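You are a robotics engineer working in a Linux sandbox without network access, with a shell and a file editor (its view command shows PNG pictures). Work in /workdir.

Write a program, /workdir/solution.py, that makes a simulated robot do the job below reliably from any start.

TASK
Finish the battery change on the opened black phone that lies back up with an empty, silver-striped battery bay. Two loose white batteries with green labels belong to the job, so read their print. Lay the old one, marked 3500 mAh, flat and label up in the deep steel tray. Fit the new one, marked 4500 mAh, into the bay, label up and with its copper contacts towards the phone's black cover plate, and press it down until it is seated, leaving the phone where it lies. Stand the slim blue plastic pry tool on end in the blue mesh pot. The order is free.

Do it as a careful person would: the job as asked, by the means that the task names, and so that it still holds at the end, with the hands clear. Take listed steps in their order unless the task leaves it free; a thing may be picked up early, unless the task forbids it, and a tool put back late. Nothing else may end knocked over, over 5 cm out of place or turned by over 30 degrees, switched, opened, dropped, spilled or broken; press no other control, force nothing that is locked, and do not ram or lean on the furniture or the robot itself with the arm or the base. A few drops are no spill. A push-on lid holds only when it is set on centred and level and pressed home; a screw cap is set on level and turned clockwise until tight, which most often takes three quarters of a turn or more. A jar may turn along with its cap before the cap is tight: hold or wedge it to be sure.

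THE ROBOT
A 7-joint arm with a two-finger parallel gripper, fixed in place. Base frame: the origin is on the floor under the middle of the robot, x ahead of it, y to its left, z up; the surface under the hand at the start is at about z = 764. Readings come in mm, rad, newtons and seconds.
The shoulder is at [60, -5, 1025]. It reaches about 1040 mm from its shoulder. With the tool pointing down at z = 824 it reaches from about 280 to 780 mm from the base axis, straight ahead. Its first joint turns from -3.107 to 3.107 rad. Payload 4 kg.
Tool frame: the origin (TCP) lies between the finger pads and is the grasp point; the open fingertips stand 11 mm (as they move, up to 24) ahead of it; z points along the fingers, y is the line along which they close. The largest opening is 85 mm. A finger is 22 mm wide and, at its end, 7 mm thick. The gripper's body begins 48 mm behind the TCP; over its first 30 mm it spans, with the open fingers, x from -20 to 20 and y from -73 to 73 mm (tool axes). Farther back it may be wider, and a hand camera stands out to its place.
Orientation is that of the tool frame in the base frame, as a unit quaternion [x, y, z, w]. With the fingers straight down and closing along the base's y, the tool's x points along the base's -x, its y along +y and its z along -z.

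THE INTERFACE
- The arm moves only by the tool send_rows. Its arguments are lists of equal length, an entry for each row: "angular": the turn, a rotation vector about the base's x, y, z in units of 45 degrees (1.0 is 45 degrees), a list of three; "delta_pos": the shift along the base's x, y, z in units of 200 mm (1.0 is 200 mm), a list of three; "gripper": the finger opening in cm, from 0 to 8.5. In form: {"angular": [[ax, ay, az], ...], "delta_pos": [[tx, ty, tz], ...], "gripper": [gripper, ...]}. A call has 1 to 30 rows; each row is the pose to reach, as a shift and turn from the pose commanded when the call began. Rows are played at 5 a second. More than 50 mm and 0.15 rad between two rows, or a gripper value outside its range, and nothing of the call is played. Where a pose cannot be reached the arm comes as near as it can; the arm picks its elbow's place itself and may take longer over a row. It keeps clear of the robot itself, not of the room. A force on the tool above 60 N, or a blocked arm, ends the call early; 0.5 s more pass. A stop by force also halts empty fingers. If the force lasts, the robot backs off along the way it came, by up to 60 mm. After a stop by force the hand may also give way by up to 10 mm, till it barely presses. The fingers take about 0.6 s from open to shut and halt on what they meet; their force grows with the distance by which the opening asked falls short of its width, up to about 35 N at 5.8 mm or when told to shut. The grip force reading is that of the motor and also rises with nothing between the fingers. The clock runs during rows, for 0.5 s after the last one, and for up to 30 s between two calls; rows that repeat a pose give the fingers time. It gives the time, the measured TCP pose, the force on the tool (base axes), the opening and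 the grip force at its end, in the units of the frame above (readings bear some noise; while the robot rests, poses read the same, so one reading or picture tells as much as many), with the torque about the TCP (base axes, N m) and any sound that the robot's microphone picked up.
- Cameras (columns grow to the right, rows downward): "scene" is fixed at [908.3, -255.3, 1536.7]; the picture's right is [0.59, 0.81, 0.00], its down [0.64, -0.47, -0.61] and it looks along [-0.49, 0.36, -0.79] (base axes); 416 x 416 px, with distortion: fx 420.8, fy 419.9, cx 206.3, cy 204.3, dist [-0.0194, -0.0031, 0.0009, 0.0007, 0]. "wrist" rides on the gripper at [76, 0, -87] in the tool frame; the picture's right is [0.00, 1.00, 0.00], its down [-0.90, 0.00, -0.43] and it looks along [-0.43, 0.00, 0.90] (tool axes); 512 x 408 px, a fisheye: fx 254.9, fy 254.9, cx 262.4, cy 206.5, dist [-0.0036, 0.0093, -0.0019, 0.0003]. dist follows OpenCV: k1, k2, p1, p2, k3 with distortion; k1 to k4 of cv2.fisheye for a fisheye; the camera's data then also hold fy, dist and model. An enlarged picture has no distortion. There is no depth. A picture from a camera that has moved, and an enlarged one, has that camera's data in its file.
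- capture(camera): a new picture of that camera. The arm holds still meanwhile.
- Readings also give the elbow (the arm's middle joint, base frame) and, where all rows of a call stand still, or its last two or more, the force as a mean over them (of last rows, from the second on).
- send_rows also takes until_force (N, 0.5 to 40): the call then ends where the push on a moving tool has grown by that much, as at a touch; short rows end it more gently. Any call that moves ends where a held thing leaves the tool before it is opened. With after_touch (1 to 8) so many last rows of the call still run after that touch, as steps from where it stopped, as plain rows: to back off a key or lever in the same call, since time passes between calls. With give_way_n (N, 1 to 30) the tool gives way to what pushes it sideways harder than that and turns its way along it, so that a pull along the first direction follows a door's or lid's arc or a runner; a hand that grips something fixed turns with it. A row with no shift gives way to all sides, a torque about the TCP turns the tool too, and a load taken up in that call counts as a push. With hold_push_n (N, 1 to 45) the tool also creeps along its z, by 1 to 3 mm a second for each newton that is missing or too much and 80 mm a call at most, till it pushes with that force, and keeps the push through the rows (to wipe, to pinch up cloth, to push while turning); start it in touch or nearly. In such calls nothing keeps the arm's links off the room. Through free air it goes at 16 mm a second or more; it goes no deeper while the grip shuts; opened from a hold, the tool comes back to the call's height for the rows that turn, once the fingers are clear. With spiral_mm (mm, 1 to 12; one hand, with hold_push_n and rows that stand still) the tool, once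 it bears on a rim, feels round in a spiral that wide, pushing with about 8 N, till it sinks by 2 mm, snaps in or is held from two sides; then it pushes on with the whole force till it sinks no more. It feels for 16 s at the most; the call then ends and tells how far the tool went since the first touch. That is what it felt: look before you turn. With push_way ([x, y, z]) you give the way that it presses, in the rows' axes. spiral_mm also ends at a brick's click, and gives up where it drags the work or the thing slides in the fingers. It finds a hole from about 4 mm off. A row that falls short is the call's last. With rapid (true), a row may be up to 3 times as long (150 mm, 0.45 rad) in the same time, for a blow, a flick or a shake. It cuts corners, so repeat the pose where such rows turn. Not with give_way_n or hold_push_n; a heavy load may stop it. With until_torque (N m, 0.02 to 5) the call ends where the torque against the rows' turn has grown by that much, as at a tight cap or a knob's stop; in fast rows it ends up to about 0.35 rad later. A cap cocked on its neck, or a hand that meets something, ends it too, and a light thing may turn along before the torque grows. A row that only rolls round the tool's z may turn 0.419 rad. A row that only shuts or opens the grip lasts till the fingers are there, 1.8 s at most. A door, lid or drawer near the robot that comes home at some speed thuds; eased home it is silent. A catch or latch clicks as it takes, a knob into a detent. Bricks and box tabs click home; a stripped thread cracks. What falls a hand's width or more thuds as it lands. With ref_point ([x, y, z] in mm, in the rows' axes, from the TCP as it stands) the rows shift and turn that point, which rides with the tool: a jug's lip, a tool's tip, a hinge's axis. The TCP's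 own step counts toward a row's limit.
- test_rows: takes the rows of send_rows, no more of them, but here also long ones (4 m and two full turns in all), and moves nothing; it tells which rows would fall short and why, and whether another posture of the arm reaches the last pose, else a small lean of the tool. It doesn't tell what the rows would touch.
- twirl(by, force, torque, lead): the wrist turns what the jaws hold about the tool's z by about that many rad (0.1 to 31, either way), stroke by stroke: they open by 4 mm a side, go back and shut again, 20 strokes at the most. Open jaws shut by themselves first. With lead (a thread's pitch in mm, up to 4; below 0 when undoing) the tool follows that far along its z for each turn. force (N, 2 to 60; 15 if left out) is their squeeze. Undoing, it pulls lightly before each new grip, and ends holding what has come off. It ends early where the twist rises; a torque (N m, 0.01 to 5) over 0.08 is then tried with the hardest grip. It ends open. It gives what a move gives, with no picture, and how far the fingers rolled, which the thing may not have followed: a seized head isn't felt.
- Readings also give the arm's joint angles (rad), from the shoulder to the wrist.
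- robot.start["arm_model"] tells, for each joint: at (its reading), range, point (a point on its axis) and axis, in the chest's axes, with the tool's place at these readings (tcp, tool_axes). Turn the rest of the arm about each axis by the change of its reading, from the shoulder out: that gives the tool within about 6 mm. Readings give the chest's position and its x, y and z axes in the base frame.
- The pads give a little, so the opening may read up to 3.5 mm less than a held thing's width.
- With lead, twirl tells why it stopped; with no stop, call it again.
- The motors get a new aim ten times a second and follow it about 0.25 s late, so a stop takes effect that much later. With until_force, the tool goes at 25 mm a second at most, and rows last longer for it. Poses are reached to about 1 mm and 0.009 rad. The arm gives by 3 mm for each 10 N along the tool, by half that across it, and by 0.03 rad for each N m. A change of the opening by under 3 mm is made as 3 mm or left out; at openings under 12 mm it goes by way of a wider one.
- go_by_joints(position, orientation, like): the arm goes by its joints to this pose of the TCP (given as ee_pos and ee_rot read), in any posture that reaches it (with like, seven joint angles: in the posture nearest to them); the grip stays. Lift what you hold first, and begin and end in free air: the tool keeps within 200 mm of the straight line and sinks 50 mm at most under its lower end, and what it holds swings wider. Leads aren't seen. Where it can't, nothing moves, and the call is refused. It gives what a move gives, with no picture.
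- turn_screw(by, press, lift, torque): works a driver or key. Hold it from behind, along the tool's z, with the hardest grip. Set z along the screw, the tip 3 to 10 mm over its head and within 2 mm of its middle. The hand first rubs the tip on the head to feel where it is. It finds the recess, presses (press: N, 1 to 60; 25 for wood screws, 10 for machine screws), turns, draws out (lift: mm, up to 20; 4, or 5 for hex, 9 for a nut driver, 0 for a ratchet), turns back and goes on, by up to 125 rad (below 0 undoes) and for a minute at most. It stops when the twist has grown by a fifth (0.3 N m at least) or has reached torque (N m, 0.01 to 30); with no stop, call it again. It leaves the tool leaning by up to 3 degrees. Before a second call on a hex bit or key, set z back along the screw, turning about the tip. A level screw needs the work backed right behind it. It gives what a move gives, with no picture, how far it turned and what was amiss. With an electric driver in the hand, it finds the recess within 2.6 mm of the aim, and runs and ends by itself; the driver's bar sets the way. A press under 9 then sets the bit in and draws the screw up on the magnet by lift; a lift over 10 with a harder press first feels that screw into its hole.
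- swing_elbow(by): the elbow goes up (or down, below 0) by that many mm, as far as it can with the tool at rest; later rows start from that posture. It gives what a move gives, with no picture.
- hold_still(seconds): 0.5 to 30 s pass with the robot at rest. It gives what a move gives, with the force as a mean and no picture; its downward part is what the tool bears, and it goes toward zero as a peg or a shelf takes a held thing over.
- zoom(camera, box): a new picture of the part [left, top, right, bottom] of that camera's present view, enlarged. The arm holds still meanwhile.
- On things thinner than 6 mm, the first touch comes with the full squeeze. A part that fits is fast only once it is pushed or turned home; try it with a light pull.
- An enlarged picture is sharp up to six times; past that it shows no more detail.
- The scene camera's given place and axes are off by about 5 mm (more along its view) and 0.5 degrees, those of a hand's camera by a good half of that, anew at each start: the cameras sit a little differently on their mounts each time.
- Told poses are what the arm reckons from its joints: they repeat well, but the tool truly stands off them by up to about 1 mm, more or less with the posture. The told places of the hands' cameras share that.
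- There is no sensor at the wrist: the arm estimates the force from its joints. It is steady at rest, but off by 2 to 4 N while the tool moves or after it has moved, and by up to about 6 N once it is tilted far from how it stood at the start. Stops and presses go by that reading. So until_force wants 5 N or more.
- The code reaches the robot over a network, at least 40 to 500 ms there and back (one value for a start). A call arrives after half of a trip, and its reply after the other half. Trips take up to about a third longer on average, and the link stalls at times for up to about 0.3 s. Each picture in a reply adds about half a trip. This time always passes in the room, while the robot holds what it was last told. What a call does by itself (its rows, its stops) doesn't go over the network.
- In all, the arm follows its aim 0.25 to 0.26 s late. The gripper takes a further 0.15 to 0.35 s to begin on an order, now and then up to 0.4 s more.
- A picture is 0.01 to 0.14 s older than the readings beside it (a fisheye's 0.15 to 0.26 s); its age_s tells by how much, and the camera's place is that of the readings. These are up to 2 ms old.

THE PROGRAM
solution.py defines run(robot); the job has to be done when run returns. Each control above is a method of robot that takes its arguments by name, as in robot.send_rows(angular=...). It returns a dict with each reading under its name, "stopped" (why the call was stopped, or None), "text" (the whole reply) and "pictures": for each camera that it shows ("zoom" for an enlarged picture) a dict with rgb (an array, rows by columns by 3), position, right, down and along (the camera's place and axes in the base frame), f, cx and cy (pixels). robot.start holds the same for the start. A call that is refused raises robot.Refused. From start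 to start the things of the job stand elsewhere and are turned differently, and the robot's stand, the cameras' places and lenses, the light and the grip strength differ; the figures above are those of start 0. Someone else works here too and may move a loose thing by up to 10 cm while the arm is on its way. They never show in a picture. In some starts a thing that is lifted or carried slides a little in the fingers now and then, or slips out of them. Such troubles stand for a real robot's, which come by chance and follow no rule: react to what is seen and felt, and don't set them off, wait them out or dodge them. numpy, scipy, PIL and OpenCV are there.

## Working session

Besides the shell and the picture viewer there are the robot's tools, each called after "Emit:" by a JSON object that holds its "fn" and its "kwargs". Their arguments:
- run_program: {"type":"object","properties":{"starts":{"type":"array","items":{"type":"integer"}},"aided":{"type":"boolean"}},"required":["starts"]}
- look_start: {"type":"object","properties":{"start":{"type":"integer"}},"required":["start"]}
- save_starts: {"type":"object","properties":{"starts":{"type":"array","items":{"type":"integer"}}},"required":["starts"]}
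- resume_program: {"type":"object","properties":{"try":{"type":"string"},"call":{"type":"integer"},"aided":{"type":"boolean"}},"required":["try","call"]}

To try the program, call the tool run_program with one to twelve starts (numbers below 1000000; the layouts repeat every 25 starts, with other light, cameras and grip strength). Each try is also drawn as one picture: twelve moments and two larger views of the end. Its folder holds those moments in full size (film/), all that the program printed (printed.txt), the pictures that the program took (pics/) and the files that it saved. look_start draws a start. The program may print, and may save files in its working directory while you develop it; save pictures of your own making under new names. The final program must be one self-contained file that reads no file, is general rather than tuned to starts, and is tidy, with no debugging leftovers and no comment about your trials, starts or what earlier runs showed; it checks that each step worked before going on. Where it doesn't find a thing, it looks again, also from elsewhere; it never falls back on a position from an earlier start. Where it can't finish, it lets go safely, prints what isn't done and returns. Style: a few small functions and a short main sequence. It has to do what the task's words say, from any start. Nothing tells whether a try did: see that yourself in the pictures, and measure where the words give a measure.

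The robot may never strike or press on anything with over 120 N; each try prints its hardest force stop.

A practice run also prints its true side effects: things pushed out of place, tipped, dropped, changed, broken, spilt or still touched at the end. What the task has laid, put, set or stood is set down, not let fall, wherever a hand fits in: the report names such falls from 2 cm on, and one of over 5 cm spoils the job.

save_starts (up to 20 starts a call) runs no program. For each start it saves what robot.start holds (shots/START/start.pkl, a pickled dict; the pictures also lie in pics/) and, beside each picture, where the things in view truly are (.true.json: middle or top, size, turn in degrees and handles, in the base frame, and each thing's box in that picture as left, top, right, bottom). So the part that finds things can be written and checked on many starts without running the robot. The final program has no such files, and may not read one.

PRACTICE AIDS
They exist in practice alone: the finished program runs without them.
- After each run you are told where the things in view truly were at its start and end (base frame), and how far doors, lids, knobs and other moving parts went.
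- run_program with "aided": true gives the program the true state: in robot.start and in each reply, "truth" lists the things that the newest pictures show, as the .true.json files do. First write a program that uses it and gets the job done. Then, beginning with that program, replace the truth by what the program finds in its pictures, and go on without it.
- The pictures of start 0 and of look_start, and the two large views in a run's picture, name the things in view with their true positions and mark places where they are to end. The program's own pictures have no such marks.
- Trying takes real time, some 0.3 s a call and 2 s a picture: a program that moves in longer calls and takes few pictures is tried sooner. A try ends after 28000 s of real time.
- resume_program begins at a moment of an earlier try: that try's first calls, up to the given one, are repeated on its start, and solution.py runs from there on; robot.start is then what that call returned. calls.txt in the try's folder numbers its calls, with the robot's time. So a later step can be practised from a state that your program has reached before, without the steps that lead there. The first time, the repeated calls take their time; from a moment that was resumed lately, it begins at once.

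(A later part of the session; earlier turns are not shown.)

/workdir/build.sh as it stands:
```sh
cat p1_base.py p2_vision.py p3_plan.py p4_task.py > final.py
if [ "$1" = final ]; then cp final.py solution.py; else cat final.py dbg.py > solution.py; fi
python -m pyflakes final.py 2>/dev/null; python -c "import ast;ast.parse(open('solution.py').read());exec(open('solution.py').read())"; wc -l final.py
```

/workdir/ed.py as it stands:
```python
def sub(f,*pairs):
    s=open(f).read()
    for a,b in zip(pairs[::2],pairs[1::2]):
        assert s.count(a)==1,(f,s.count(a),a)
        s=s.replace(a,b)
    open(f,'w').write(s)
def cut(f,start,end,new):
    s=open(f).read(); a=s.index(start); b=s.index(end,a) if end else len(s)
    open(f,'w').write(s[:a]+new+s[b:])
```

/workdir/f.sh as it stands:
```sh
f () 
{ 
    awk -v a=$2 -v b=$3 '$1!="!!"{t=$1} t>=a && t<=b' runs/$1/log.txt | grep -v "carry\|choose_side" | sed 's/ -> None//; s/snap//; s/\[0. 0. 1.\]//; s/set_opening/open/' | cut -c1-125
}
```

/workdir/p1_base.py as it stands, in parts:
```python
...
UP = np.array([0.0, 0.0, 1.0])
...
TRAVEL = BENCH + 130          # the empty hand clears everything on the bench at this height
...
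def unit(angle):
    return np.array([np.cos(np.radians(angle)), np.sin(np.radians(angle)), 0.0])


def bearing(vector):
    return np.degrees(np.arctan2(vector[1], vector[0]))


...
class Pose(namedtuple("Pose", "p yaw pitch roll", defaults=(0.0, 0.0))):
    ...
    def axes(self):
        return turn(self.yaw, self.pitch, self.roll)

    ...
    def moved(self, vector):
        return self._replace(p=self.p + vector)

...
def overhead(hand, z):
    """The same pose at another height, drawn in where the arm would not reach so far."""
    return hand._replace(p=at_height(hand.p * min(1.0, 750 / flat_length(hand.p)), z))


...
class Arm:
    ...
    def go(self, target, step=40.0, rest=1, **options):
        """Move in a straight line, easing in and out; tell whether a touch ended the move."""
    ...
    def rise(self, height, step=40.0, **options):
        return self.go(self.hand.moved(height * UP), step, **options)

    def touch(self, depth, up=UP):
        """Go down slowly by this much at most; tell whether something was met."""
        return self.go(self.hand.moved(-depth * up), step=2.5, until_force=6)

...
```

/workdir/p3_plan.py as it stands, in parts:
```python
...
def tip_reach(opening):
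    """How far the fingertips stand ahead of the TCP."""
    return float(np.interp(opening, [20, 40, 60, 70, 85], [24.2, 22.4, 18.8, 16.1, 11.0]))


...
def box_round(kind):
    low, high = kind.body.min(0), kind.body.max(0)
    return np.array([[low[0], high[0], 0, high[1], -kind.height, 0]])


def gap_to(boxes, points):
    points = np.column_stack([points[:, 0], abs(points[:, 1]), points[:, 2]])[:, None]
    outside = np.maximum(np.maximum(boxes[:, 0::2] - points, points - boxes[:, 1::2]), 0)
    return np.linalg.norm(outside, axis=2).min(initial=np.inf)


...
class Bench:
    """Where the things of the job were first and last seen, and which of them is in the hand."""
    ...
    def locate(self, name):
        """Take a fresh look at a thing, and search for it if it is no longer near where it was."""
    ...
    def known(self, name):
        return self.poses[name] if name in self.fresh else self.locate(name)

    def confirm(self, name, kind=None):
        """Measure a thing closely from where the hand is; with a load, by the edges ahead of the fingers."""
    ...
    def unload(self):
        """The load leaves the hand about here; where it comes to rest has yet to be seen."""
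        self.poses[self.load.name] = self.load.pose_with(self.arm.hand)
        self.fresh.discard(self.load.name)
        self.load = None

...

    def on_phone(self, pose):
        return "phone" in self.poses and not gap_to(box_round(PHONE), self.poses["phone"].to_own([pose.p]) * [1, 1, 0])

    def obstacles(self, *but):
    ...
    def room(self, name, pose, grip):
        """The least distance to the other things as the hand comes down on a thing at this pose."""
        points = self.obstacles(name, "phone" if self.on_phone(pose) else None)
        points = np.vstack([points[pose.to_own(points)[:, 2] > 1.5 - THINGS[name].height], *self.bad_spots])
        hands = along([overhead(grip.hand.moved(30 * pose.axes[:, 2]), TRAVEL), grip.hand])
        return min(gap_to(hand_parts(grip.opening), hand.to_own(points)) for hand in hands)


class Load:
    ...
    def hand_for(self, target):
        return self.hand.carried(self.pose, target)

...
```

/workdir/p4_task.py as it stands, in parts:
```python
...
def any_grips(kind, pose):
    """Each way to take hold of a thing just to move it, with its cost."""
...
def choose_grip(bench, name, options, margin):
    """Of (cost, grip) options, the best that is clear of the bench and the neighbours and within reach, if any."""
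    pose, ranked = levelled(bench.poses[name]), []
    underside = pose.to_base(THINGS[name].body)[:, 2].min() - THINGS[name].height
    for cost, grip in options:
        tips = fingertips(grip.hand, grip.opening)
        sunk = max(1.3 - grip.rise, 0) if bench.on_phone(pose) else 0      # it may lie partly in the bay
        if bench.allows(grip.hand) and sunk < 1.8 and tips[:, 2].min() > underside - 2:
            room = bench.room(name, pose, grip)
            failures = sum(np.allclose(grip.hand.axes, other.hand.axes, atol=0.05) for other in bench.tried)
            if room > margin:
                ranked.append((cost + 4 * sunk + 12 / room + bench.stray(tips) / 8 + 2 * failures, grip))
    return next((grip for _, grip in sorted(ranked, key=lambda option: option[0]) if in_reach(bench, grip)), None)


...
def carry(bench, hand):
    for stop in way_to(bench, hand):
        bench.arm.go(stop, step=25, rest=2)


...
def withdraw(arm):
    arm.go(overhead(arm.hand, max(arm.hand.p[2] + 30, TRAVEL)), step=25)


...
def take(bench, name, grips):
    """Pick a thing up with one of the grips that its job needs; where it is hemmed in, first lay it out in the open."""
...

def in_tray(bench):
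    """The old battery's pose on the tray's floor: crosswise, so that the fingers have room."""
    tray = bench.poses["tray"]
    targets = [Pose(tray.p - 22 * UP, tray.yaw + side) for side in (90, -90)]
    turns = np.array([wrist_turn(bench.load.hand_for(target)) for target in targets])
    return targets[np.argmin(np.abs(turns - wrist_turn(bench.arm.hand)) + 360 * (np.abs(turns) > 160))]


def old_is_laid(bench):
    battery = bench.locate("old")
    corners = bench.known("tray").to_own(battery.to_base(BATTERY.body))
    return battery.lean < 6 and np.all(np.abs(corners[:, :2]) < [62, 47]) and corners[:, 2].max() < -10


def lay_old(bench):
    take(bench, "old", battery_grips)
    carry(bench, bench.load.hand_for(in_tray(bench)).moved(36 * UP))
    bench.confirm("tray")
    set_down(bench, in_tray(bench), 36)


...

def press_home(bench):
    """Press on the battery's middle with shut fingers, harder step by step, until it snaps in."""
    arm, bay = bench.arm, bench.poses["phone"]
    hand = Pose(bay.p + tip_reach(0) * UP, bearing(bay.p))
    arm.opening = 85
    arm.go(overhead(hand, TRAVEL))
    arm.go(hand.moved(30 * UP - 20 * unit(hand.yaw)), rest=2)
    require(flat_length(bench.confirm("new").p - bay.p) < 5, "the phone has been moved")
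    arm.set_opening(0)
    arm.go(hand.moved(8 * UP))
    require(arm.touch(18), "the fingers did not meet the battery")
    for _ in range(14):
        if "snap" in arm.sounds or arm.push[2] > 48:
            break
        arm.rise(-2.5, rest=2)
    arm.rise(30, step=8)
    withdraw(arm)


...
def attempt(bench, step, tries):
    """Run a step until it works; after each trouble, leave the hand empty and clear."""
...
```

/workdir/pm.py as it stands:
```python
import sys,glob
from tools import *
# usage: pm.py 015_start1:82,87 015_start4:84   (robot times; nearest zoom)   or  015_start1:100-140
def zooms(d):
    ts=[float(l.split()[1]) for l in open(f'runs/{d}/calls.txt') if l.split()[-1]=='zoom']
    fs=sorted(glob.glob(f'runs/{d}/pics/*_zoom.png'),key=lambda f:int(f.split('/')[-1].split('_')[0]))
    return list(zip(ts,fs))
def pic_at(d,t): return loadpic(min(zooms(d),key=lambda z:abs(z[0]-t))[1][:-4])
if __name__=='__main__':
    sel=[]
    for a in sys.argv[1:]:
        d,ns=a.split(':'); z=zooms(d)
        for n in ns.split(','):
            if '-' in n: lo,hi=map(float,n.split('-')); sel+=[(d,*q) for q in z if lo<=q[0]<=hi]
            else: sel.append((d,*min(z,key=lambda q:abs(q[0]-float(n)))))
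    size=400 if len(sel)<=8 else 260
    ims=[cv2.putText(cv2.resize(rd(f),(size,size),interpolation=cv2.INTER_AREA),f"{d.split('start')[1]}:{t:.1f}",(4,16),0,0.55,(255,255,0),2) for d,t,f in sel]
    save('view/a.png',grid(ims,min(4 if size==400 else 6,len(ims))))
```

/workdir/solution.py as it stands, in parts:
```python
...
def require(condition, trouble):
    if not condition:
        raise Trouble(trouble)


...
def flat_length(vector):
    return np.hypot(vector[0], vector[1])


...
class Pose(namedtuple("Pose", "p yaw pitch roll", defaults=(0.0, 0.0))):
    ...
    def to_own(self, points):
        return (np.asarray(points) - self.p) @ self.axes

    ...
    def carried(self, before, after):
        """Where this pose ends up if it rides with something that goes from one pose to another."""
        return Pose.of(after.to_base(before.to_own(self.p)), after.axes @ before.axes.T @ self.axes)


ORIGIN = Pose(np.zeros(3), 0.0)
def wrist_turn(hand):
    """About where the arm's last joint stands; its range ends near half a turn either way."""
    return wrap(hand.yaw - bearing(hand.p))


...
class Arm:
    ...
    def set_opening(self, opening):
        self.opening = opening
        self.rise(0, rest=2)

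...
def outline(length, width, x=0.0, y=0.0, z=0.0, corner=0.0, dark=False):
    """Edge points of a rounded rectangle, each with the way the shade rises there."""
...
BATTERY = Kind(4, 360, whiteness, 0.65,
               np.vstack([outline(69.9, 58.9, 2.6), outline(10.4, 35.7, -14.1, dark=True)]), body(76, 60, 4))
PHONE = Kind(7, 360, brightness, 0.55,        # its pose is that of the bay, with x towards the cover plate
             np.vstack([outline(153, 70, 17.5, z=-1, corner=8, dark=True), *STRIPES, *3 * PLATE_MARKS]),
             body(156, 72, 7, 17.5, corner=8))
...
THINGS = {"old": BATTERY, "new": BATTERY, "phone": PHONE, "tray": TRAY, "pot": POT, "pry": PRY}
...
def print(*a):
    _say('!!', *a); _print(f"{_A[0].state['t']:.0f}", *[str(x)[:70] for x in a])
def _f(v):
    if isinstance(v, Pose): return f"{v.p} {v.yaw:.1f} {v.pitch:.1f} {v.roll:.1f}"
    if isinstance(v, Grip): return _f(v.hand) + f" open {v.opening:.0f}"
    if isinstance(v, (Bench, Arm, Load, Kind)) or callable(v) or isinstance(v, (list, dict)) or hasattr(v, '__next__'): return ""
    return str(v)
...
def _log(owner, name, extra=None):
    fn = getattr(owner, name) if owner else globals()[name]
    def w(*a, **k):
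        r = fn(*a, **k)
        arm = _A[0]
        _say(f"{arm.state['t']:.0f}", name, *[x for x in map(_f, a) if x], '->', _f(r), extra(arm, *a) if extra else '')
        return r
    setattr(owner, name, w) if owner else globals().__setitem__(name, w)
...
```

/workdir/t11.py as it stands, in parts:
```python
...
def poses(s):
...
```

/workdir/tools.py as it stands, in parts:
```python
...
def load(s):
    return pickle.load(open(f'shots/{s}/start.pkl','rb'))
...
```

```bash
cd /workdir; source f.sh; f 024_start42 150 172 | head -5; f 024_start49 60 130; python pm.py 024_start42:157,158 024_start49:66,112
```

```text
169 locate old -> [502.  248.1 788.3] 73.6 -21.0 -0.2 
169 choose_grip old 3 
169 choose_grip old 1.5 
!! trouble: there is no room to take hold of old
66 locate new -> [594.4  24.1 777.7] 181.6 -6.1 -4.2 
66 new_is_in_bay -> False [28.9 39.1  2.7] -56.0 -6.1 -4.2
66 choose_grip new 3 -> [595.7  23.2 790.1] 1.6 6.1 4.2 open 68 
72 confirm new -> [594.5  24.  775.8] 181.6 -6.7 -3.6 
80 touch 22 [ 0.1 -0.1  1. ] -> True hand [595.9  23.4 786.9] 1.4 7.0 3.8 w 68.8 F [ 1.  -0.7  2.3] 
83 open 51.50000000000001 hand [596.9  20.2 788.7] 1.1 6.7 3.2 w 59.9 F [-0.1 -3.1  7.6] 
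87 measure in hand [  0.1   0.4 -13.1] -180.0 0.1 -0.9 w 59.9
93 confirm phone -> [578.8  66.1 773.3] 235.9 0.0 -0.0 
95 measure in hand [  0.2   0.5 -12.9] 179.9 0.2 -1.0 w 59.9
100 touch 30 -> True hand [579.   65.5 793.2] 55.9 0.1 -1.1 w 59.9 F [-0.1 -2.9  1.7] 
102 open 68.5 hand [579.1  65.6 792.9] 55.9 0.4 -1.1 w 68.8 F [-0.  -2.6  0.5] 
108 locate new -> [579.3  66.7 775.4] 235.7 0.1 -1.6 
108 new_is_in_bay -> True [ 0.2  0.6 -1. ] -0.4 0.1 -1.6
113 confirm new -> [579.4  67.1 772.7] 235.6 -0.0 0.2 
115 open 0 hand [558.8  64.5 830.9] 6.8 -0.1 -0.2 w 0.0 F [-1.5 -1.4 -0.9] 
119 touch 18 -> True hand [579.   67.9 797.8] 6.3 0.3 0.0 w 0.0 F [-1.5 -0.8  1.1] 
122 press_home hand [578.9  67.3 894.1] 6.3 0.2 0.0 w 0.0 F [ 0.1 -0.5 -1.4] 
124 locate new -> [579.3  67.  775.1] 235.7 0.2 -1.3 
124 new_is_in_bay -> True [-0.1  0.6 -1.7] -0.5 0.2 -1.3
128 locate old -> [579.6 226.1 767.4] 44.8 -0.7 0.6 
128 choose_grip old 3 -> [579.6 226.1 779.9] -135.2 0.0 0.0 open 68 
```

View /workdir/view/a.png

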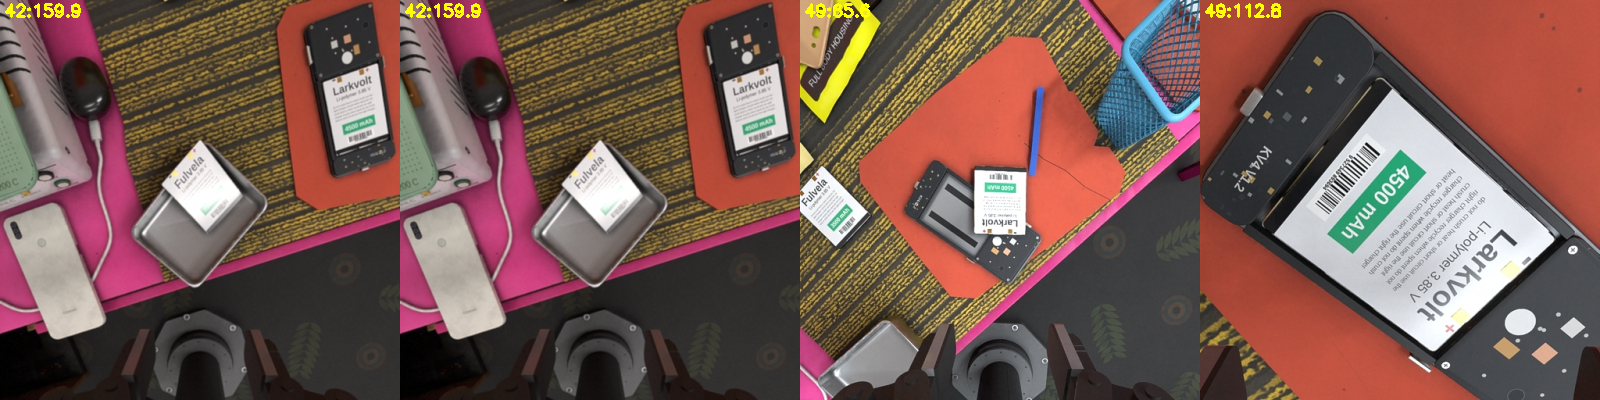

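```bash
cd /workdir; awk '$2>150 && $2<171' runs/024_start42/calls.txt | tr '\n' ';'; cat p1_base.py > solution.py; cat >> solution.py <<'E'

np.set_printoptions(suppress=True, precision=1)
def run(robot):
    arm = Arm.__new__(Arm); arm.robot, arm.state, arm.opening, arm.sounds = robot, robot.start, 0, ""
    battery = Pose(np.array([501, 250, 786.]), 73.6, -21, 0); tray = np.array([470, 243, 794.])
    hand = Pose(battery.p + 24.2 * UP, 26)
    arm.go(overhead(hand, TRAVEL)); arm.go(hand.moved(18 * UP)); print(arm.touch(30), arm.hand.p, arm.push)
    way = (tray - battery.p) * [1, 1, 0]; way = way + 12 * unit(bearing(battery.axes[:, 2]))
    for k in range(3):
        arm.go(arm.hand.moved(way / 3), step=2, rest=2, hold_push_n=7); print(arm.state['t'], arm.hand.p, arm.push, arm.state['text'].split('\n')[-1][:100])
    arm.rise(60)
E
```

```text
77 152.4 s send_rows;78 154.4 s send_rows;79 159.5 s send_rows;80 159.9 s zoom;81 163.8 s send_rows;82 164.2 s zoom;83 169.0 s send_rows;84 169.4 s zoom;85 170.2 s zoom;
```

Emit:
{"fn": "resume_program", "kwargs": {"try": "024_start42", "call": 79}}

```text
start 42: the program ran to its end; ended at 178 s after 7 calls; force stops 0; side effects: none; picture: runs/025_start42/film.png
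truly, at the start (base frame, mm): old 3500 mAh battery middle [651.0, 297.0, 766.0], turned -45.0 degrees; inside of the steel wash tray top [470.0, 243.0, 767.0], turned -13.0 degrees; smartphone middle [665.0, 156.0, 770.0], turned -45.0 degrees; pry tool middle [724.0, 87.0, 770.0], turned -102.0 degrees; phone back cover middle [330.0, 374.0, 767.0], turned -45.0 degrees; long usb lead middle [288.0, 594.0, 836.0]; perforated silicone pad middle [457.0, 498.0, 863.0], turned -46.0 degrees; flat usb-a plug of the hanging lead middle [420.0, 725.0, 977.0], turned -45.0 degrees; usb plug middle [503.0, 393.0, 767.0], turned -57.0 degrees; screen separator middle [502.0, 538.0, 814.0], turned -45.0 degrees; steel wash tray middle [470.0, 243.0, 779.0], turned -13.0 degrees; earbud case lid middle [534.0, 415.0, 779.0], turned to -0.0 degrees (shut 0.0, open 100.0); earbud case middle [534.0, 415.0, 767.0], turned -45.0 degrees; separator cord middle [537.0, 588.0, 836.0]; usb charger middle [444.0, 750.0, 977.0], turned -45.0 degrees; wristwatch middle [535.0, 698.0, 1031.0], turned -45.0 degrees
truly, at the end (base frame, mm): old 3500 mAh battery middle [488.0, 238.0, 770.0], turned -11.0 degrees; inside of the steel wash tray top [463.0, 252.0, 767.0], turned -13.0 degrees; smartphone middle [665.0, 156.0, 770.0], turned -45.0 degrees; pry tool middle [724.0, 87.0, 770.0], turned -102.0 degrees; steel wash tray middle [463.0, 252.0, 779.0], turned -13.0 degrees; heat button middle [433.0, 393.0, 819.0], slid to -0.0 (shut 0.0, open 2.0); vacuum button middle [435.0, 391.0, 792.0], slid to -0.0 (shut 0.0, open 2.0); usb plug middle [503.0, 393.0, 767.0], turned -57.0 degrees; sixty degree key middle [408.0, 418.0, 817.0], slid to -0.0 (shut 0.0, open 2.0); ninety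 degree key middle [408.0, 418.0, 800.0], slid to -0.0 (shut 0.0, open 2.0); earbud case lid middle [534.0, 415.0, 779.0], turned to -0.0 degrees (shut 0.0, open 100.0); white phone charging port middle [609.0, 100.0, 771.0], slid to 0.0 (shut 0.0, open 0.0); shallow bench drawer middle [619.0, 213.0, 707.0], slid to 0.0 (shut 0.0, open 270.0); earbud case middle [534.0, 415.0, 767.0], turned -45.0 degrees; tiny screw middle [662.0, 196.0, 773.0], turned -45.0 degrees; phone back cover middle [330.0, 374.0, 767.0], turned -45.0 degrees
truly, parts that move: earbud case lid turns from 0 (shut) to 100 (open) degrees: -0 at the start, -0 to -0 on the way, -0 at the end; shallow bench drawer slides from 0 (shut) to 270 (open) mm: 0 at the start, 0 to 0 on the way, 0 at the end; bent tweezer leg turns from 0 (shut) to 5 (open) degrees: -0 at the start, -0 to -0 on the way, -0 at the end; heat button slides from 0 (shut) to 2 (open) mm: -0 at the start, -0 to -0 on the way, -0 at the end; vacuum button slides from 0 (shut) to 2 (open) mm: -0 at the start, -0 to -0 on the way, -0 at the end; sixty degree key slides from 0 (shut) to 2 (open) mm: -0 at the start, -0 to -0 on the way, -0 at the end; ninety degree key slides from 0 (shut) to 2 (open) mm: -0 at the start, -0 to -0 on the way, -0 at the end; white phone charging port slides from 0 (shut) to 0 (open) mm: 0 at the start, 0 to 0 on the way, 0 at the end
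True [500.9 250.1 809.7] [-0.2 -1.2 -1. ]
169.6 [492.8 245.1 796.1] [4.5 1.8 6.6] chest axes: [[1.0, 0.0, 0.0001], [0.0, 1.0, 0.0], [-0.0001, 0.0, 1.0]]
172.7 [480.7 239.1 796.2] [4.3 0.6 7.7] chest axes: [[1.0, 0.0, 0.0001], [0.0, 1.0, 0.0], [-0.0001, 0.0, 1.0]]
175.8 [470.3 233.4 796.1] [4.3 2.2 6.8] chest axes: [[1.0, 0.0, 0.0001], [0.0, 1.0, 0.0], [-0.0001, 0.0, 1.0]]
```

```bash
cd /workdir; python - <<'E'
from ed import *
cut('p4_task.py','def press_home','    for _ in range(14):','''def press_home(bench):
    """Press on the battery's middle, harder step by step, until it snaps in."""
    arm = bench.arm
    touch_middle(bench, "new")
''')
sub('p4_task.py','''def in_tray(bench):''','''def touch_middle(bench, name):
    """Set the shut fingertips on the middle of a battery."""
    arm, battery = bench.arm, bench.poses[name]
    hand = Pose(battery.p + tip_reach(0) * UP, bearing(battery.p))
    arm.opening = 85
    arm.go(overhead(hand, TRAVEL))
    arm.go(hand.moved(30 * UP - 20 * unit(hand.yaw)), rest=2)
    require(flat_length(bench.confirm(name).p - battery.p) < 5, f"{name} has been moved")
    arm.set_opening(0)
    clearance = 8 + battery.lean / 4
    arm.go(hand.moved(clearance * UP))
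    require(arm.touch(clearance + 12), f"the fingers did not meet {name}")


def in_tray(bench):''','''def lay_old(bench):
''','''def slide_flat(bench):
    """Draw a battery that leans in the tray down its slope, under a light push, until it is off the rim."""
    touch_middle(bench, "old")
    arm, downhill = bench.arm, unit(bearing(bench.poses["old"].axes[:, 2]))
    arm.go(arm.hand.moved(18 * downhill), step=2, rest=2, hold_push_n=7)
    arm.rise(30, step=8)
    withdraw(arm)


def lay_old(bench):
    battery = bench.poses["old"]
    if bench.lies_over("tray", battery) and not choose_grip(bench, "old", any_grips(BATTERY, battery), 3):
        return slide_flat(bench)
''','if bench.on_phone(pose) else 0','if bench.lies_over("phone", pose) else 0')
sub('p3_plan.py','''    def on_phone(self, pose):
        return "phone" in self.poses and not gap_to(box_round(PHONE), self.poses["phone"].to_own([pose.p]) * [1, 1, 0])
''','''    def lies_over(self, name, pose):
        """Whether a pose's middle lies within a thing's outline."""
        return name in self.poses and not gap_to(box_round(THINGS[name]), self.poses[name].to_own([pose.p]) * [1, 1, 0])
''','"phone" if self.on_phone(pose) else None','"phone" if self.lies_over("phone", pose) else None')
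sub('p4_task.py','''    battery = bench.locate("old")
    corners = bench.known("tray")''','''    battery = bench.locate("old")
    corners = bench.known("tray")''')
E
cat > stress.py <<'E'


# ---- stress test (dev only): let the old battery go over the tray's rim, then recover
def run(robot):
    bench = Bench(Arm(robot)); arm = bench.arm
    rng = np.random.default_rng(int(abs(robot.start['ee_pos'][0]) * 10) + SEED)
    for step in raise_arm, survey, calibrate:
        attempt(bench, step, 3)
    def drop(bench):
        bench.locate("old"); take(bench, "old", battery_grips)
        tray = bench.poses["tray"]
        carry(bench, bench.load.hand_for(in_tray(bench)).moved(36 * UP))
        for _ in range(99):
            way = unit(bearing(bench.first_poses["old"].p - tray.p) + rng.uniform(-40, 40)) * rng.uniform(15, 80)
            hand = bench.load.hand_for(Pose(tray.p + way + 14 * UP, rng.uniform(0, 360)))
            if abs(wrist_turn(hand) - wrist_turn(arm.hand)) < 90 and abs(wrist_turn(hand)) < 160: break
        arm.go(hand, step=25, rest=2); bench.unload(); arm.set_opening(66); withdraw(arm)
    for k in range(CYCLES):
        if not attempt(bench, drop, 2): break
        t = arm.state['t']
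        try: rel = bench.locate("old").carried(bench.known("tray"), ORIGIN)
        except Trouble: print("LOST"); break
        ok = attempt(bench, partial(work_on, old_is_laid, lay_old), 8)
        print("DROP", _f(rel), ok, int(arm.state['t'] - t))
        if not ok: break
_log(None, 'slide_flat', _st)
E
sh build.sh; (echo; echo "SEED, CYCLES = 0, 8"; cat stress.py) >> solution.py
```

```text
1044 final.py
```

Emit:
{"fn": "run_program", "kwargs": {"starts": [0,16,21,32]}}

```text
start 0: the program ran to its end; ended at 616 s after 375 calls; force stops 0; side effects: none; picture: runs/026_start0/film.png
truly, at the start (base frame, mm): old 3500 mAh battery middle [580.0, 227.0, 766.0], turned -45.0 degrees; inside of the steel wash tray top [440.0, 171.0, 767.0], turned 88.0 degrees; smartphone middle [579.0, 79.0, 770.0], turned 123.0 degrees; pry tool middle [628.0, -81.0, 770.0], turned 148.0 degrees; blue tool pot top [693.0, -113.0, 767.0], turned -45.0 degrees; steel wash tray middle [440.0, 171.0, 779.0], turned 88.0 degrees; heat button middle [362.0, 322.0, 819.0], slid to -0.0 (shut 0.0, open 2.0); earbud case lid middle [464.0, 344.0, 779.0], turned to -0.0 degrees (shut 0.0, open 100.0); vacuum button middle [364.0, 321.0, 792.0], slid to -0.0 (shut 0.0, open 2.0); usb plug middle [432.0, 323.0, 767.0], turned -57.0 degrees; jar lid middle [591.0, 399.0, 847.0], turned -45.0 degrees; spare parts box middle [698.0, 363.0, 1024.0], turned -44.0 degrees; earbud case middle [464.0, 344.0, 767.0], turned -45.0 degrees; spare parts box middle [628.0, 435.0, 1021.0], turned -44.0 degrees; spare parts box middle [701.0, 366.0, 997.0], turned -44.0 degrees; perforated silicone pad middle [386.0, 427.0, 863.0], turned -45.0 degrees
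truly, at the end (base frame, mm): old 3500 mAh battery middle [452.0, 187.0, 770.0], turned -169.0 degrees; inside of the steel wash tray top [444.0, 172.0, 767.0], turned 88.0 degrees; smartphone middle [579.0, 79.0, 770.0], turned 123.0 degrees; pry tool middle [628.0, -81.0, 770.0], turned 148.0 degrees; blue tool pot top [693.0, -113.0, 767.0], turned -45.0 degrees; steel wash tray middle [444.0, 172.0, 779.0], turned 88.0 degrees; heat button middle [362.0, 322.0, 819.0], slid to -0.0 (shut 0.0, open 2.0); vacuum button middle [364.0, 321.0, 792.0], slid to -0.0 (shut 0.0, open 2.0); phone back cover middle [259.0, 304.0, 767.0], turned -45.0 degrees; usb plug middle [432.0, 323.0, 767.0], turned -57.0 degrees; board shield middle [538.0, 52.0, 773.0], turned 123.0 degrees; earbud case lid middle [464.0, 344.0, 779.0], turned to -0.0 degrees (shut 0.0, open 100.0); perforated silicone pad middle [386.0, 427.0, 863.0], turned -45.0 degrees; earbud case middle [464.0, 344.0, 767.0], turned -45.0 degrees; shallow bench drawer middle [548.0, 143.0, 707.0], slid to 0.0 (shut 0.0, open 270.0); small work mat top [622.0, 37.0, 767.0], turned -45.0 degrees
truly, parts that move: heat button slides from 0 (shut) to 2 (open) mm: -0 at the start, -0 to -0 on the way, -0 at the end; earbud case lid turns from 0 (shut) to 100 (open) degrees: -0 at the start, -0 to -0 on the way, -0 at the end; vacuum button slides from 0 (shut) to 2 (open) mm: -0 at the start, -0 to -0 on the way, -0 at the end; shallow bench drawer slides from 0 (shut) to 270 (open) mm: 0 at the start, 0 to 0 on the way, 0 at the end; white phone power key slides from 0 (shut) to 0 (open) mm: -0 at the start, -0 to -0 on the way, -0 at the end; white phone charging port slides from 0 (shut) to 0 (open) mm: 0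 at the start, 0 to 0 on the way, 0 at the end; ninety degree key slides from 0 (shut) to 2 (open) mm: -0 at the start, -0 to -0 on the way, -0 at the end; earbud case charging port slides from 0 (shut) to 0 (open) mm: 0 at the start, 0 to 0 on the way, 0 at the end
130 DROP [ 42.8 -41.    3.9] 130.2 0.7 -0.2 True 53
268 DROP [ 11.5 -74.9  -9.6] -179.9 0.2 -32.1 True 99
360 DROP [ -5.4 -14.8  -5.3] -140.6 -12.1 15.7 True 56
454 DROP [ 11.2 -15.8  -5.4] -116.7 -17.2 8.3 True 57
537 DROP [ 31.  -39.6   5.2] -168.6 -0.0 -0.6 True 48
602 DROP [ 19.  -12.4  -6.9] -155.7 0.7 30.6 True 27
605 trouble: there is no room to take hold of old
611 trouble: there is no room to take hold of old

start 16: the program ran to its end; ended at 376 s after 218 calls; force stops 0; side effects: none; picture: runs/026_start16/film.png
truly, at the start (base frame, mm): old 3500 mAh battery middle [580.0, 227.0, 766.0], turned -45.0 degrees; inside of the steel wash tray top [414.0, 174.0, 767.0], turned -9.0 degrees; smartphone middle [611.0, 91.0, 770.0], turned 125.0 degrees; pry tool middle [674.0, 2.0, 770.0], turned 43.0 degrees; blue tool pot top [693.0, -113.0, 767.0], turned -45.0 degrees; perforated silicone pad middle [386.0, 427.0, 863.0], turned -45.0 degrees; earbud case lid middle [464.0, 344.0, 779.0], turned to -0.0 degrees (shut 0.0, open 100.0); screen separator middle [432.0, 468.0, 814.0], turned -45.0 degrees; usb plug middle [432.0, 323.0, 767.0], turned -57.0 degrees; phone back cover middle [259.0, 304.0, 767.0], turned -45.0 degrees; earbud case middle [464.0, 344.0, 767.0], turned -45.0 degrees; spare parts box middle [628.0, 435.0, 1021.0], turned -44.0 degrees; separator cord middle [466.0, 517.0, 836.0]; spare parts box middle [629.0, 439.0, 996.0], turned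 -45.0 degrees; spare parts box middle [636.0, 432.0, 970.0], turned -44.0 degrees; jar lid middle [591.0, 399.0, 847.0], turned -45.0 degrees
truly, at the end (base frame, mm): old 3500 mAh battery middle [580.0, 222.0, 766.0], turned -45.0 degrees; inside of the steel wash tray top [421.0, 173.0, 767.0], turned -10.0 degrees; smartphone middle [611.0, 91.0, 770.0], turned 125.0 degrees; pry tool middle [674.0, 2.0, 770.0], turned 43.0 degrees; blue tool pot top [693.0, -113.0, 767.0], turned -45.0 degrees; jar lid middle [591.0, 399.0, 847.0], turned -45.0 degrees; display pack middle [679.0, 328.0, 774.0], turned -53.0 degrees; rubber band tangle middle [591.0, 399.0, 810.0], turned 105.0 degrees; board shield middle [571.0, 63.0, 773.0], turned 125.0 degrees; rubber band jar middle [591.0, 399.0, 808.0], turned -45.0 degrees; rubber band tangle middle [591.0, 399.0, 798.0], turned 55.0 degrees; earbud case lid middle [464.0, 344.0, 779.0], turned to -0.0 degrees (shut 0.0, open 100.0); shallow bench drawer middle [548.0, 143.0, 707.0], slid to 0.0 (shut 0.0, open 270.0); steel wash tray middle [421.0, 173.0, 779.0], turned -10.0 degrees; rubber band tangle middle [591.0, 399.0, 786.0], turned 5.0 degrees; earbud case middle [464.0, 344.0, 767.0], turned -45.0 degrees
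truly, parts that move: earbud case lid turns from 0 (shut) to 100 (open) degrees: -0 at the start, -0 to -0 on the way, -0 at the end; heat button slides from 0 (shut) to 2 (open) mm: -0 at the start, -0 to -0 on the way, -0 at the end; shallow bench drawer slides from 0 (shut) to 270 (open) mm: 0 at the start, 0 to 0 on the way, 0 at the end; white phone power key slides from 0 (shut) to 0 (open) mm: -0 at the start, -0 to -0 on the way, -0 at the end; white phone charging port slides from 0 (shut) to 0 (open) mm: 0 at the start, 0 to 0 on the way, 0 at the end; vacuum button slides from 0 (shut) to 2 (open) mm: -0 at the start, -0 to -0 on the way, -0 at the end; ninety degree key slides from 0 (shut) to 2 (open) mm: -0 at the start, -0 to -0 on the way, -0 at the end; earbud case charging port slides from 0 (shut) to 0 (open) mm: 0 at the start, 0 to 0 on the way, 0 at the end
128 DROP [-30.8 -24.    3.9] -11.8 -0.5 -0.5 True 53
260 DROP [-39.6 -60.2  -5. ] -117.8 28.4 -14.1 True 98
290 trouble: stopped in row 4: the held thing left the tool
374 trouble: stopped in row 5: the held thing left the tool

start 21: the program ran to its end; ended at 453 s after 288 calls; force stops 0; side effects: none; picture: runs/026_start21/film.png
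truly, at the start (base frame, mm): old 3500 mAh battery middle [615.0, 262.0, 766.0], turned -45.0 degrees; inside of the steel wash tray top [438.0, 204.0, 767.0], turned -126.0 degrees; smartphone middle [596.0, 100.0, 770.0], turned -135.0 degrees; pry tool middle [674.0, 144.0, 770.0], turned -169.0 degrees; mesh tool pot middle [728.0, -78.0, 808.0], turned -45.0 degrees; board shield middle [631.0, 65.0, 773.0], turned -135.0 degrees; small work mat top [658.0, 72.0, 767.0], turned -45.0 degrees; new 4500 mAh battery middle [747.0, 89.0, 769.0], turned -45.0 degrees; steel wash tray middle [438.0, 204.0, 779.0], turned -126.0 degrees; shallow bench drawer middle [584.0, 178.0, 707.0], slid to 0.0 (shut 0.0, open 270.0); thick usb plug middle [871.0, -170.0, 774.0], turned 25.0 degrees; bent tweezers middle [870.0, 1.0, 765.0], turned -36.0 degrees; display frame middle [881.0, -106.0, 767.0], turned -32.0 degrees; bent tweezer leg middle [876.0, 0.0, 765.0], turned to -0.0 degrees (shut 0.0, open 5.0)
truly, at the end (base frame, mm): old 3500 mAh battery middle [465.0, 235.0, 770.0], turned 32.0 degrees; inside of the steel wash tray top [455.0, 220.0, 767.0], turned -123.0 degrees; smartphone middle [596.0, 100.0, 770.0], turned -135.0 degrees; pry tool middle [674.0, 144.0, 770.0], turned -169.0 degrees; blue tool pot top [728.0, -78.0, 767.0], turned -45.0 degrees; steel wash tray middle [455.0, 220.0, 779.0], turned -123.0 degrees; heat button middle [398.0, 357.0, 819.0], slid to -0.0 (shut 0.0, open 2.0); vacuum button middle [399.0, 356.0, 792.0], slid to -0.0 (shut 0.0, open 2.0); phone back cover middle [295.0, 339.0, 767.0], turned -45.0 degrees; usb plug middle [468.0, 358.0, 767.0], turned -57.0 degrees; earbud case lid middle [499.0, 379.0, 779.0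], turned to -0.0 degrees (shut 0.0, open 100.0); perforated silicone pad middle [422.0, 462.0, 863.0], turned -46.0 degrees; earbud case middle [499.0, 379.0, 767.0], turned -45.0 degrees; shallow bench drawer middle [584.0, 178.0, 707.0], slid to 0.0 (shut 0.0, open 270.0); board shield middle [631.0, 65.0, 773.0], turned -135.0 degrees; screen separator middle [467.0, 503.0, 814.0], turned -45.0 degrees
truly, parts that move: shallow bench drawer slides from 0 (shut) to 270 (open) mm: 0 at the start, 0 to 0 on the way, 0 at the end; bent tweezer leg turns from 0 (shut) to 5 (open) degrees: -0 at the start, -0 to -0 on the way, -0 at the end; vacuum button slides from 0 (shut) to 2 (open) mm: -0 at the start, -0 to -0 on the way, -0 at the end; heat button slides from 0 (shut) to 2 (open) mm: -0 at the start, -0 to -0 on the way, -0 at the end; earbud case lid turns from 0 (shut) to 100 (open) degrees: -0 at the start, -0 to -0 on the way, -0 at the end; white phone charging port slides from 0 (shut) to 0 (open) mm: 0 at the start, 0 to 0 on the way, 0 at the end; white phone power key slides from 0 (shut) to 0 (open) mm: -0 at the start, -0 to -0 on the way, -0 at the end; ninety degree key slides from 0 (shut) to 2 (open) mm: -0 at the start, -0 to -0 on the way, -0 at the end
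67 trouble: stopped in row 9: the held thing left the tool
184 trouble: stopped in row 6: the held thing left the tool
231 DROP [ 33.2 -39.8   4.8] 112.8 0.4 -0.6 True 77
298 DROP [ 36.5  -3.8 -10.8] 90.0 0.5 -26.9 True 33
383 DROP [ 53.9 -23.5   4.7] 74.5 -0.1 -0.8 True 50
440 DROP [21.3 -0.3 -8.4] 62.5 -0.5 -27.2 True 25
443 trouble: there is no room to take hold of old
448 trouble: there is no room to take hold of old

start 32: the program ran to its end; ended at 147 s after 94 calls; force stops 0; side effects: none; picture: runs/026_start32/film.png
truly, at the start (base frame, mm): old 3500 mAh battery middle [544.0, 191.0, 766.0], turned -45.0 degrees; inside of the steel wash tray top [387.0, 135.0, 767.0], turned -78.0 degrees; smartphone middle [559.0, 50.0, 770.0], turned -45.0 degrees; pry tool middle [589.0, -39.0, 770.0], turned 167.0 degrees; blue tool pot top [658.0, -148.0, 767.0], turned -45.0 degrees; steel wash tray middle [387.0, 135.0, 779.0], turned -78.0 degrees; small work mat top [587.0, 2.0, 767.0], turned -45.0 degrees; board shield middle [593.0, 84.0, 773.0], turned -45.0 degrees; mesh tool pot middle [658.0, -148.0, 808.0], turned -45.0 degrees; shallow bench drawer middle [513.0, 107.0, 707.0], slid to 0.0 (shut 0.0, open 270.0); new 4500 mAh battery middle [676.0, 19.0, 769.0], turned -45.0 degrees; heat button middle [327.0, 287.0, 819.0], slid to -0.0 (shut 0.0, open 2.0); spare parts box middle [730.0, 262.0, 1024.0], turned -45.0 degrees; vacuum button middle [328.0, 285.0, 792.0], slid to -0.0 (shut 0.0, open 2.0); spare parts box middle [663.0, 327.0, 1024.0], turned -44.0 degrees; spare parts box middle [733.0, 264.0, 997.0], turned -46.0 degrees
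truly, at the end (base frame, mm): old 3500 mAh battery middle [387.0, 135.0, 770.0], turned 103.0 degrees; inside of the steel wash tray top [387.0, 134.0, 767.0], turned -78.0 degrees; smartphone middle [559.0, 50.0, 770.0], turned -45.0 degrees; pry tool middle [589.0, -39.0, 770.0], turned 167.0 degrees; blue tool pot top [658.0, -148.0, 767.0], turned -45.0 degrees; steel wash tray middle [387.0, 134.0, 779.0], turned -78.0 degrees; heat button middle [327.0, 287.0, 819.0], slid to -0.0 (shut 0.0, open 2.0); vacuum button middle [328.0, 285.0, 792.0], slid to -0.0 (shut 0.0, open 2.0); usb plug middle [397.0, 287.0, 767.0], turned -57.0 degrees; sixty degree key middle [302.0, 312.0, 817.0], slid to -0.0 (shut 0.0, open 2.0); earbud case lid middle [428.0, 309.0, 779.0], turned to -0.0 degrees (shut 0.0, open 100.0); white phone charging port middle [503.0, -6.0, 771.0], slid to 0.0 (shut 0.0, open 0.0); earbud case middle [428.0, 309.0, 767.0], turned -45.0 degrees; shallow bench drawer middle [513.0, 107.0, 707.0], slid to 0.0 (shut 0.0, open 270.0); sim tray middle [578.0, 101.0, 771.0], turned 45.0 degrees; board shield middle [593.0, 84.0, 773.0], turned -45.0 degrees
truly, parts that move: shallow bench drawer slides from 0 (shut) to 270 (open) mm: 0 at the start, 0 to 0 on the way, 0 at the end; heat button slides from 0 (shut) to 2 (open) mm: -0 at the start, -0 to -0 on the way, -0 at the end; vacuum button slides from 0 (shut) to 2 (open) mm: -0 at the start, -0 to -0 on the way, -0 at the end; earbud case lid turns from 0 (shut) to 100 (open) degrees: -0 at the start, -0 to -0 on the way, -0 at the end; white phone charging port slides from 0 (shut) to 0 (open) mm: 0 at the start, 0 to 0 on the way, 0 at the end; white phone power key slides from 0 (shut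) to 0 (open) mm: -0 at the start, -0 to -0 on the way, -0 at the end; minus key slides from 0 (shut) to 2 (open) mm: -0 at the start, -0 to -0 on the way, -0 at the end; sixty degree key slides from 0 (shut) to 2 (open) mm: -0 at the start, -0 to -0 on the way, -0 at the end
89 trouble: old is not where it was
122 trouble: stopped in row 5: the held thing left the tool
126 DROP [  7.9 -48.9   4.1] 91.5 -0.2 -1.1 True 48
135 trouble: old is not where it was
145 trouble: old is not where it was
```

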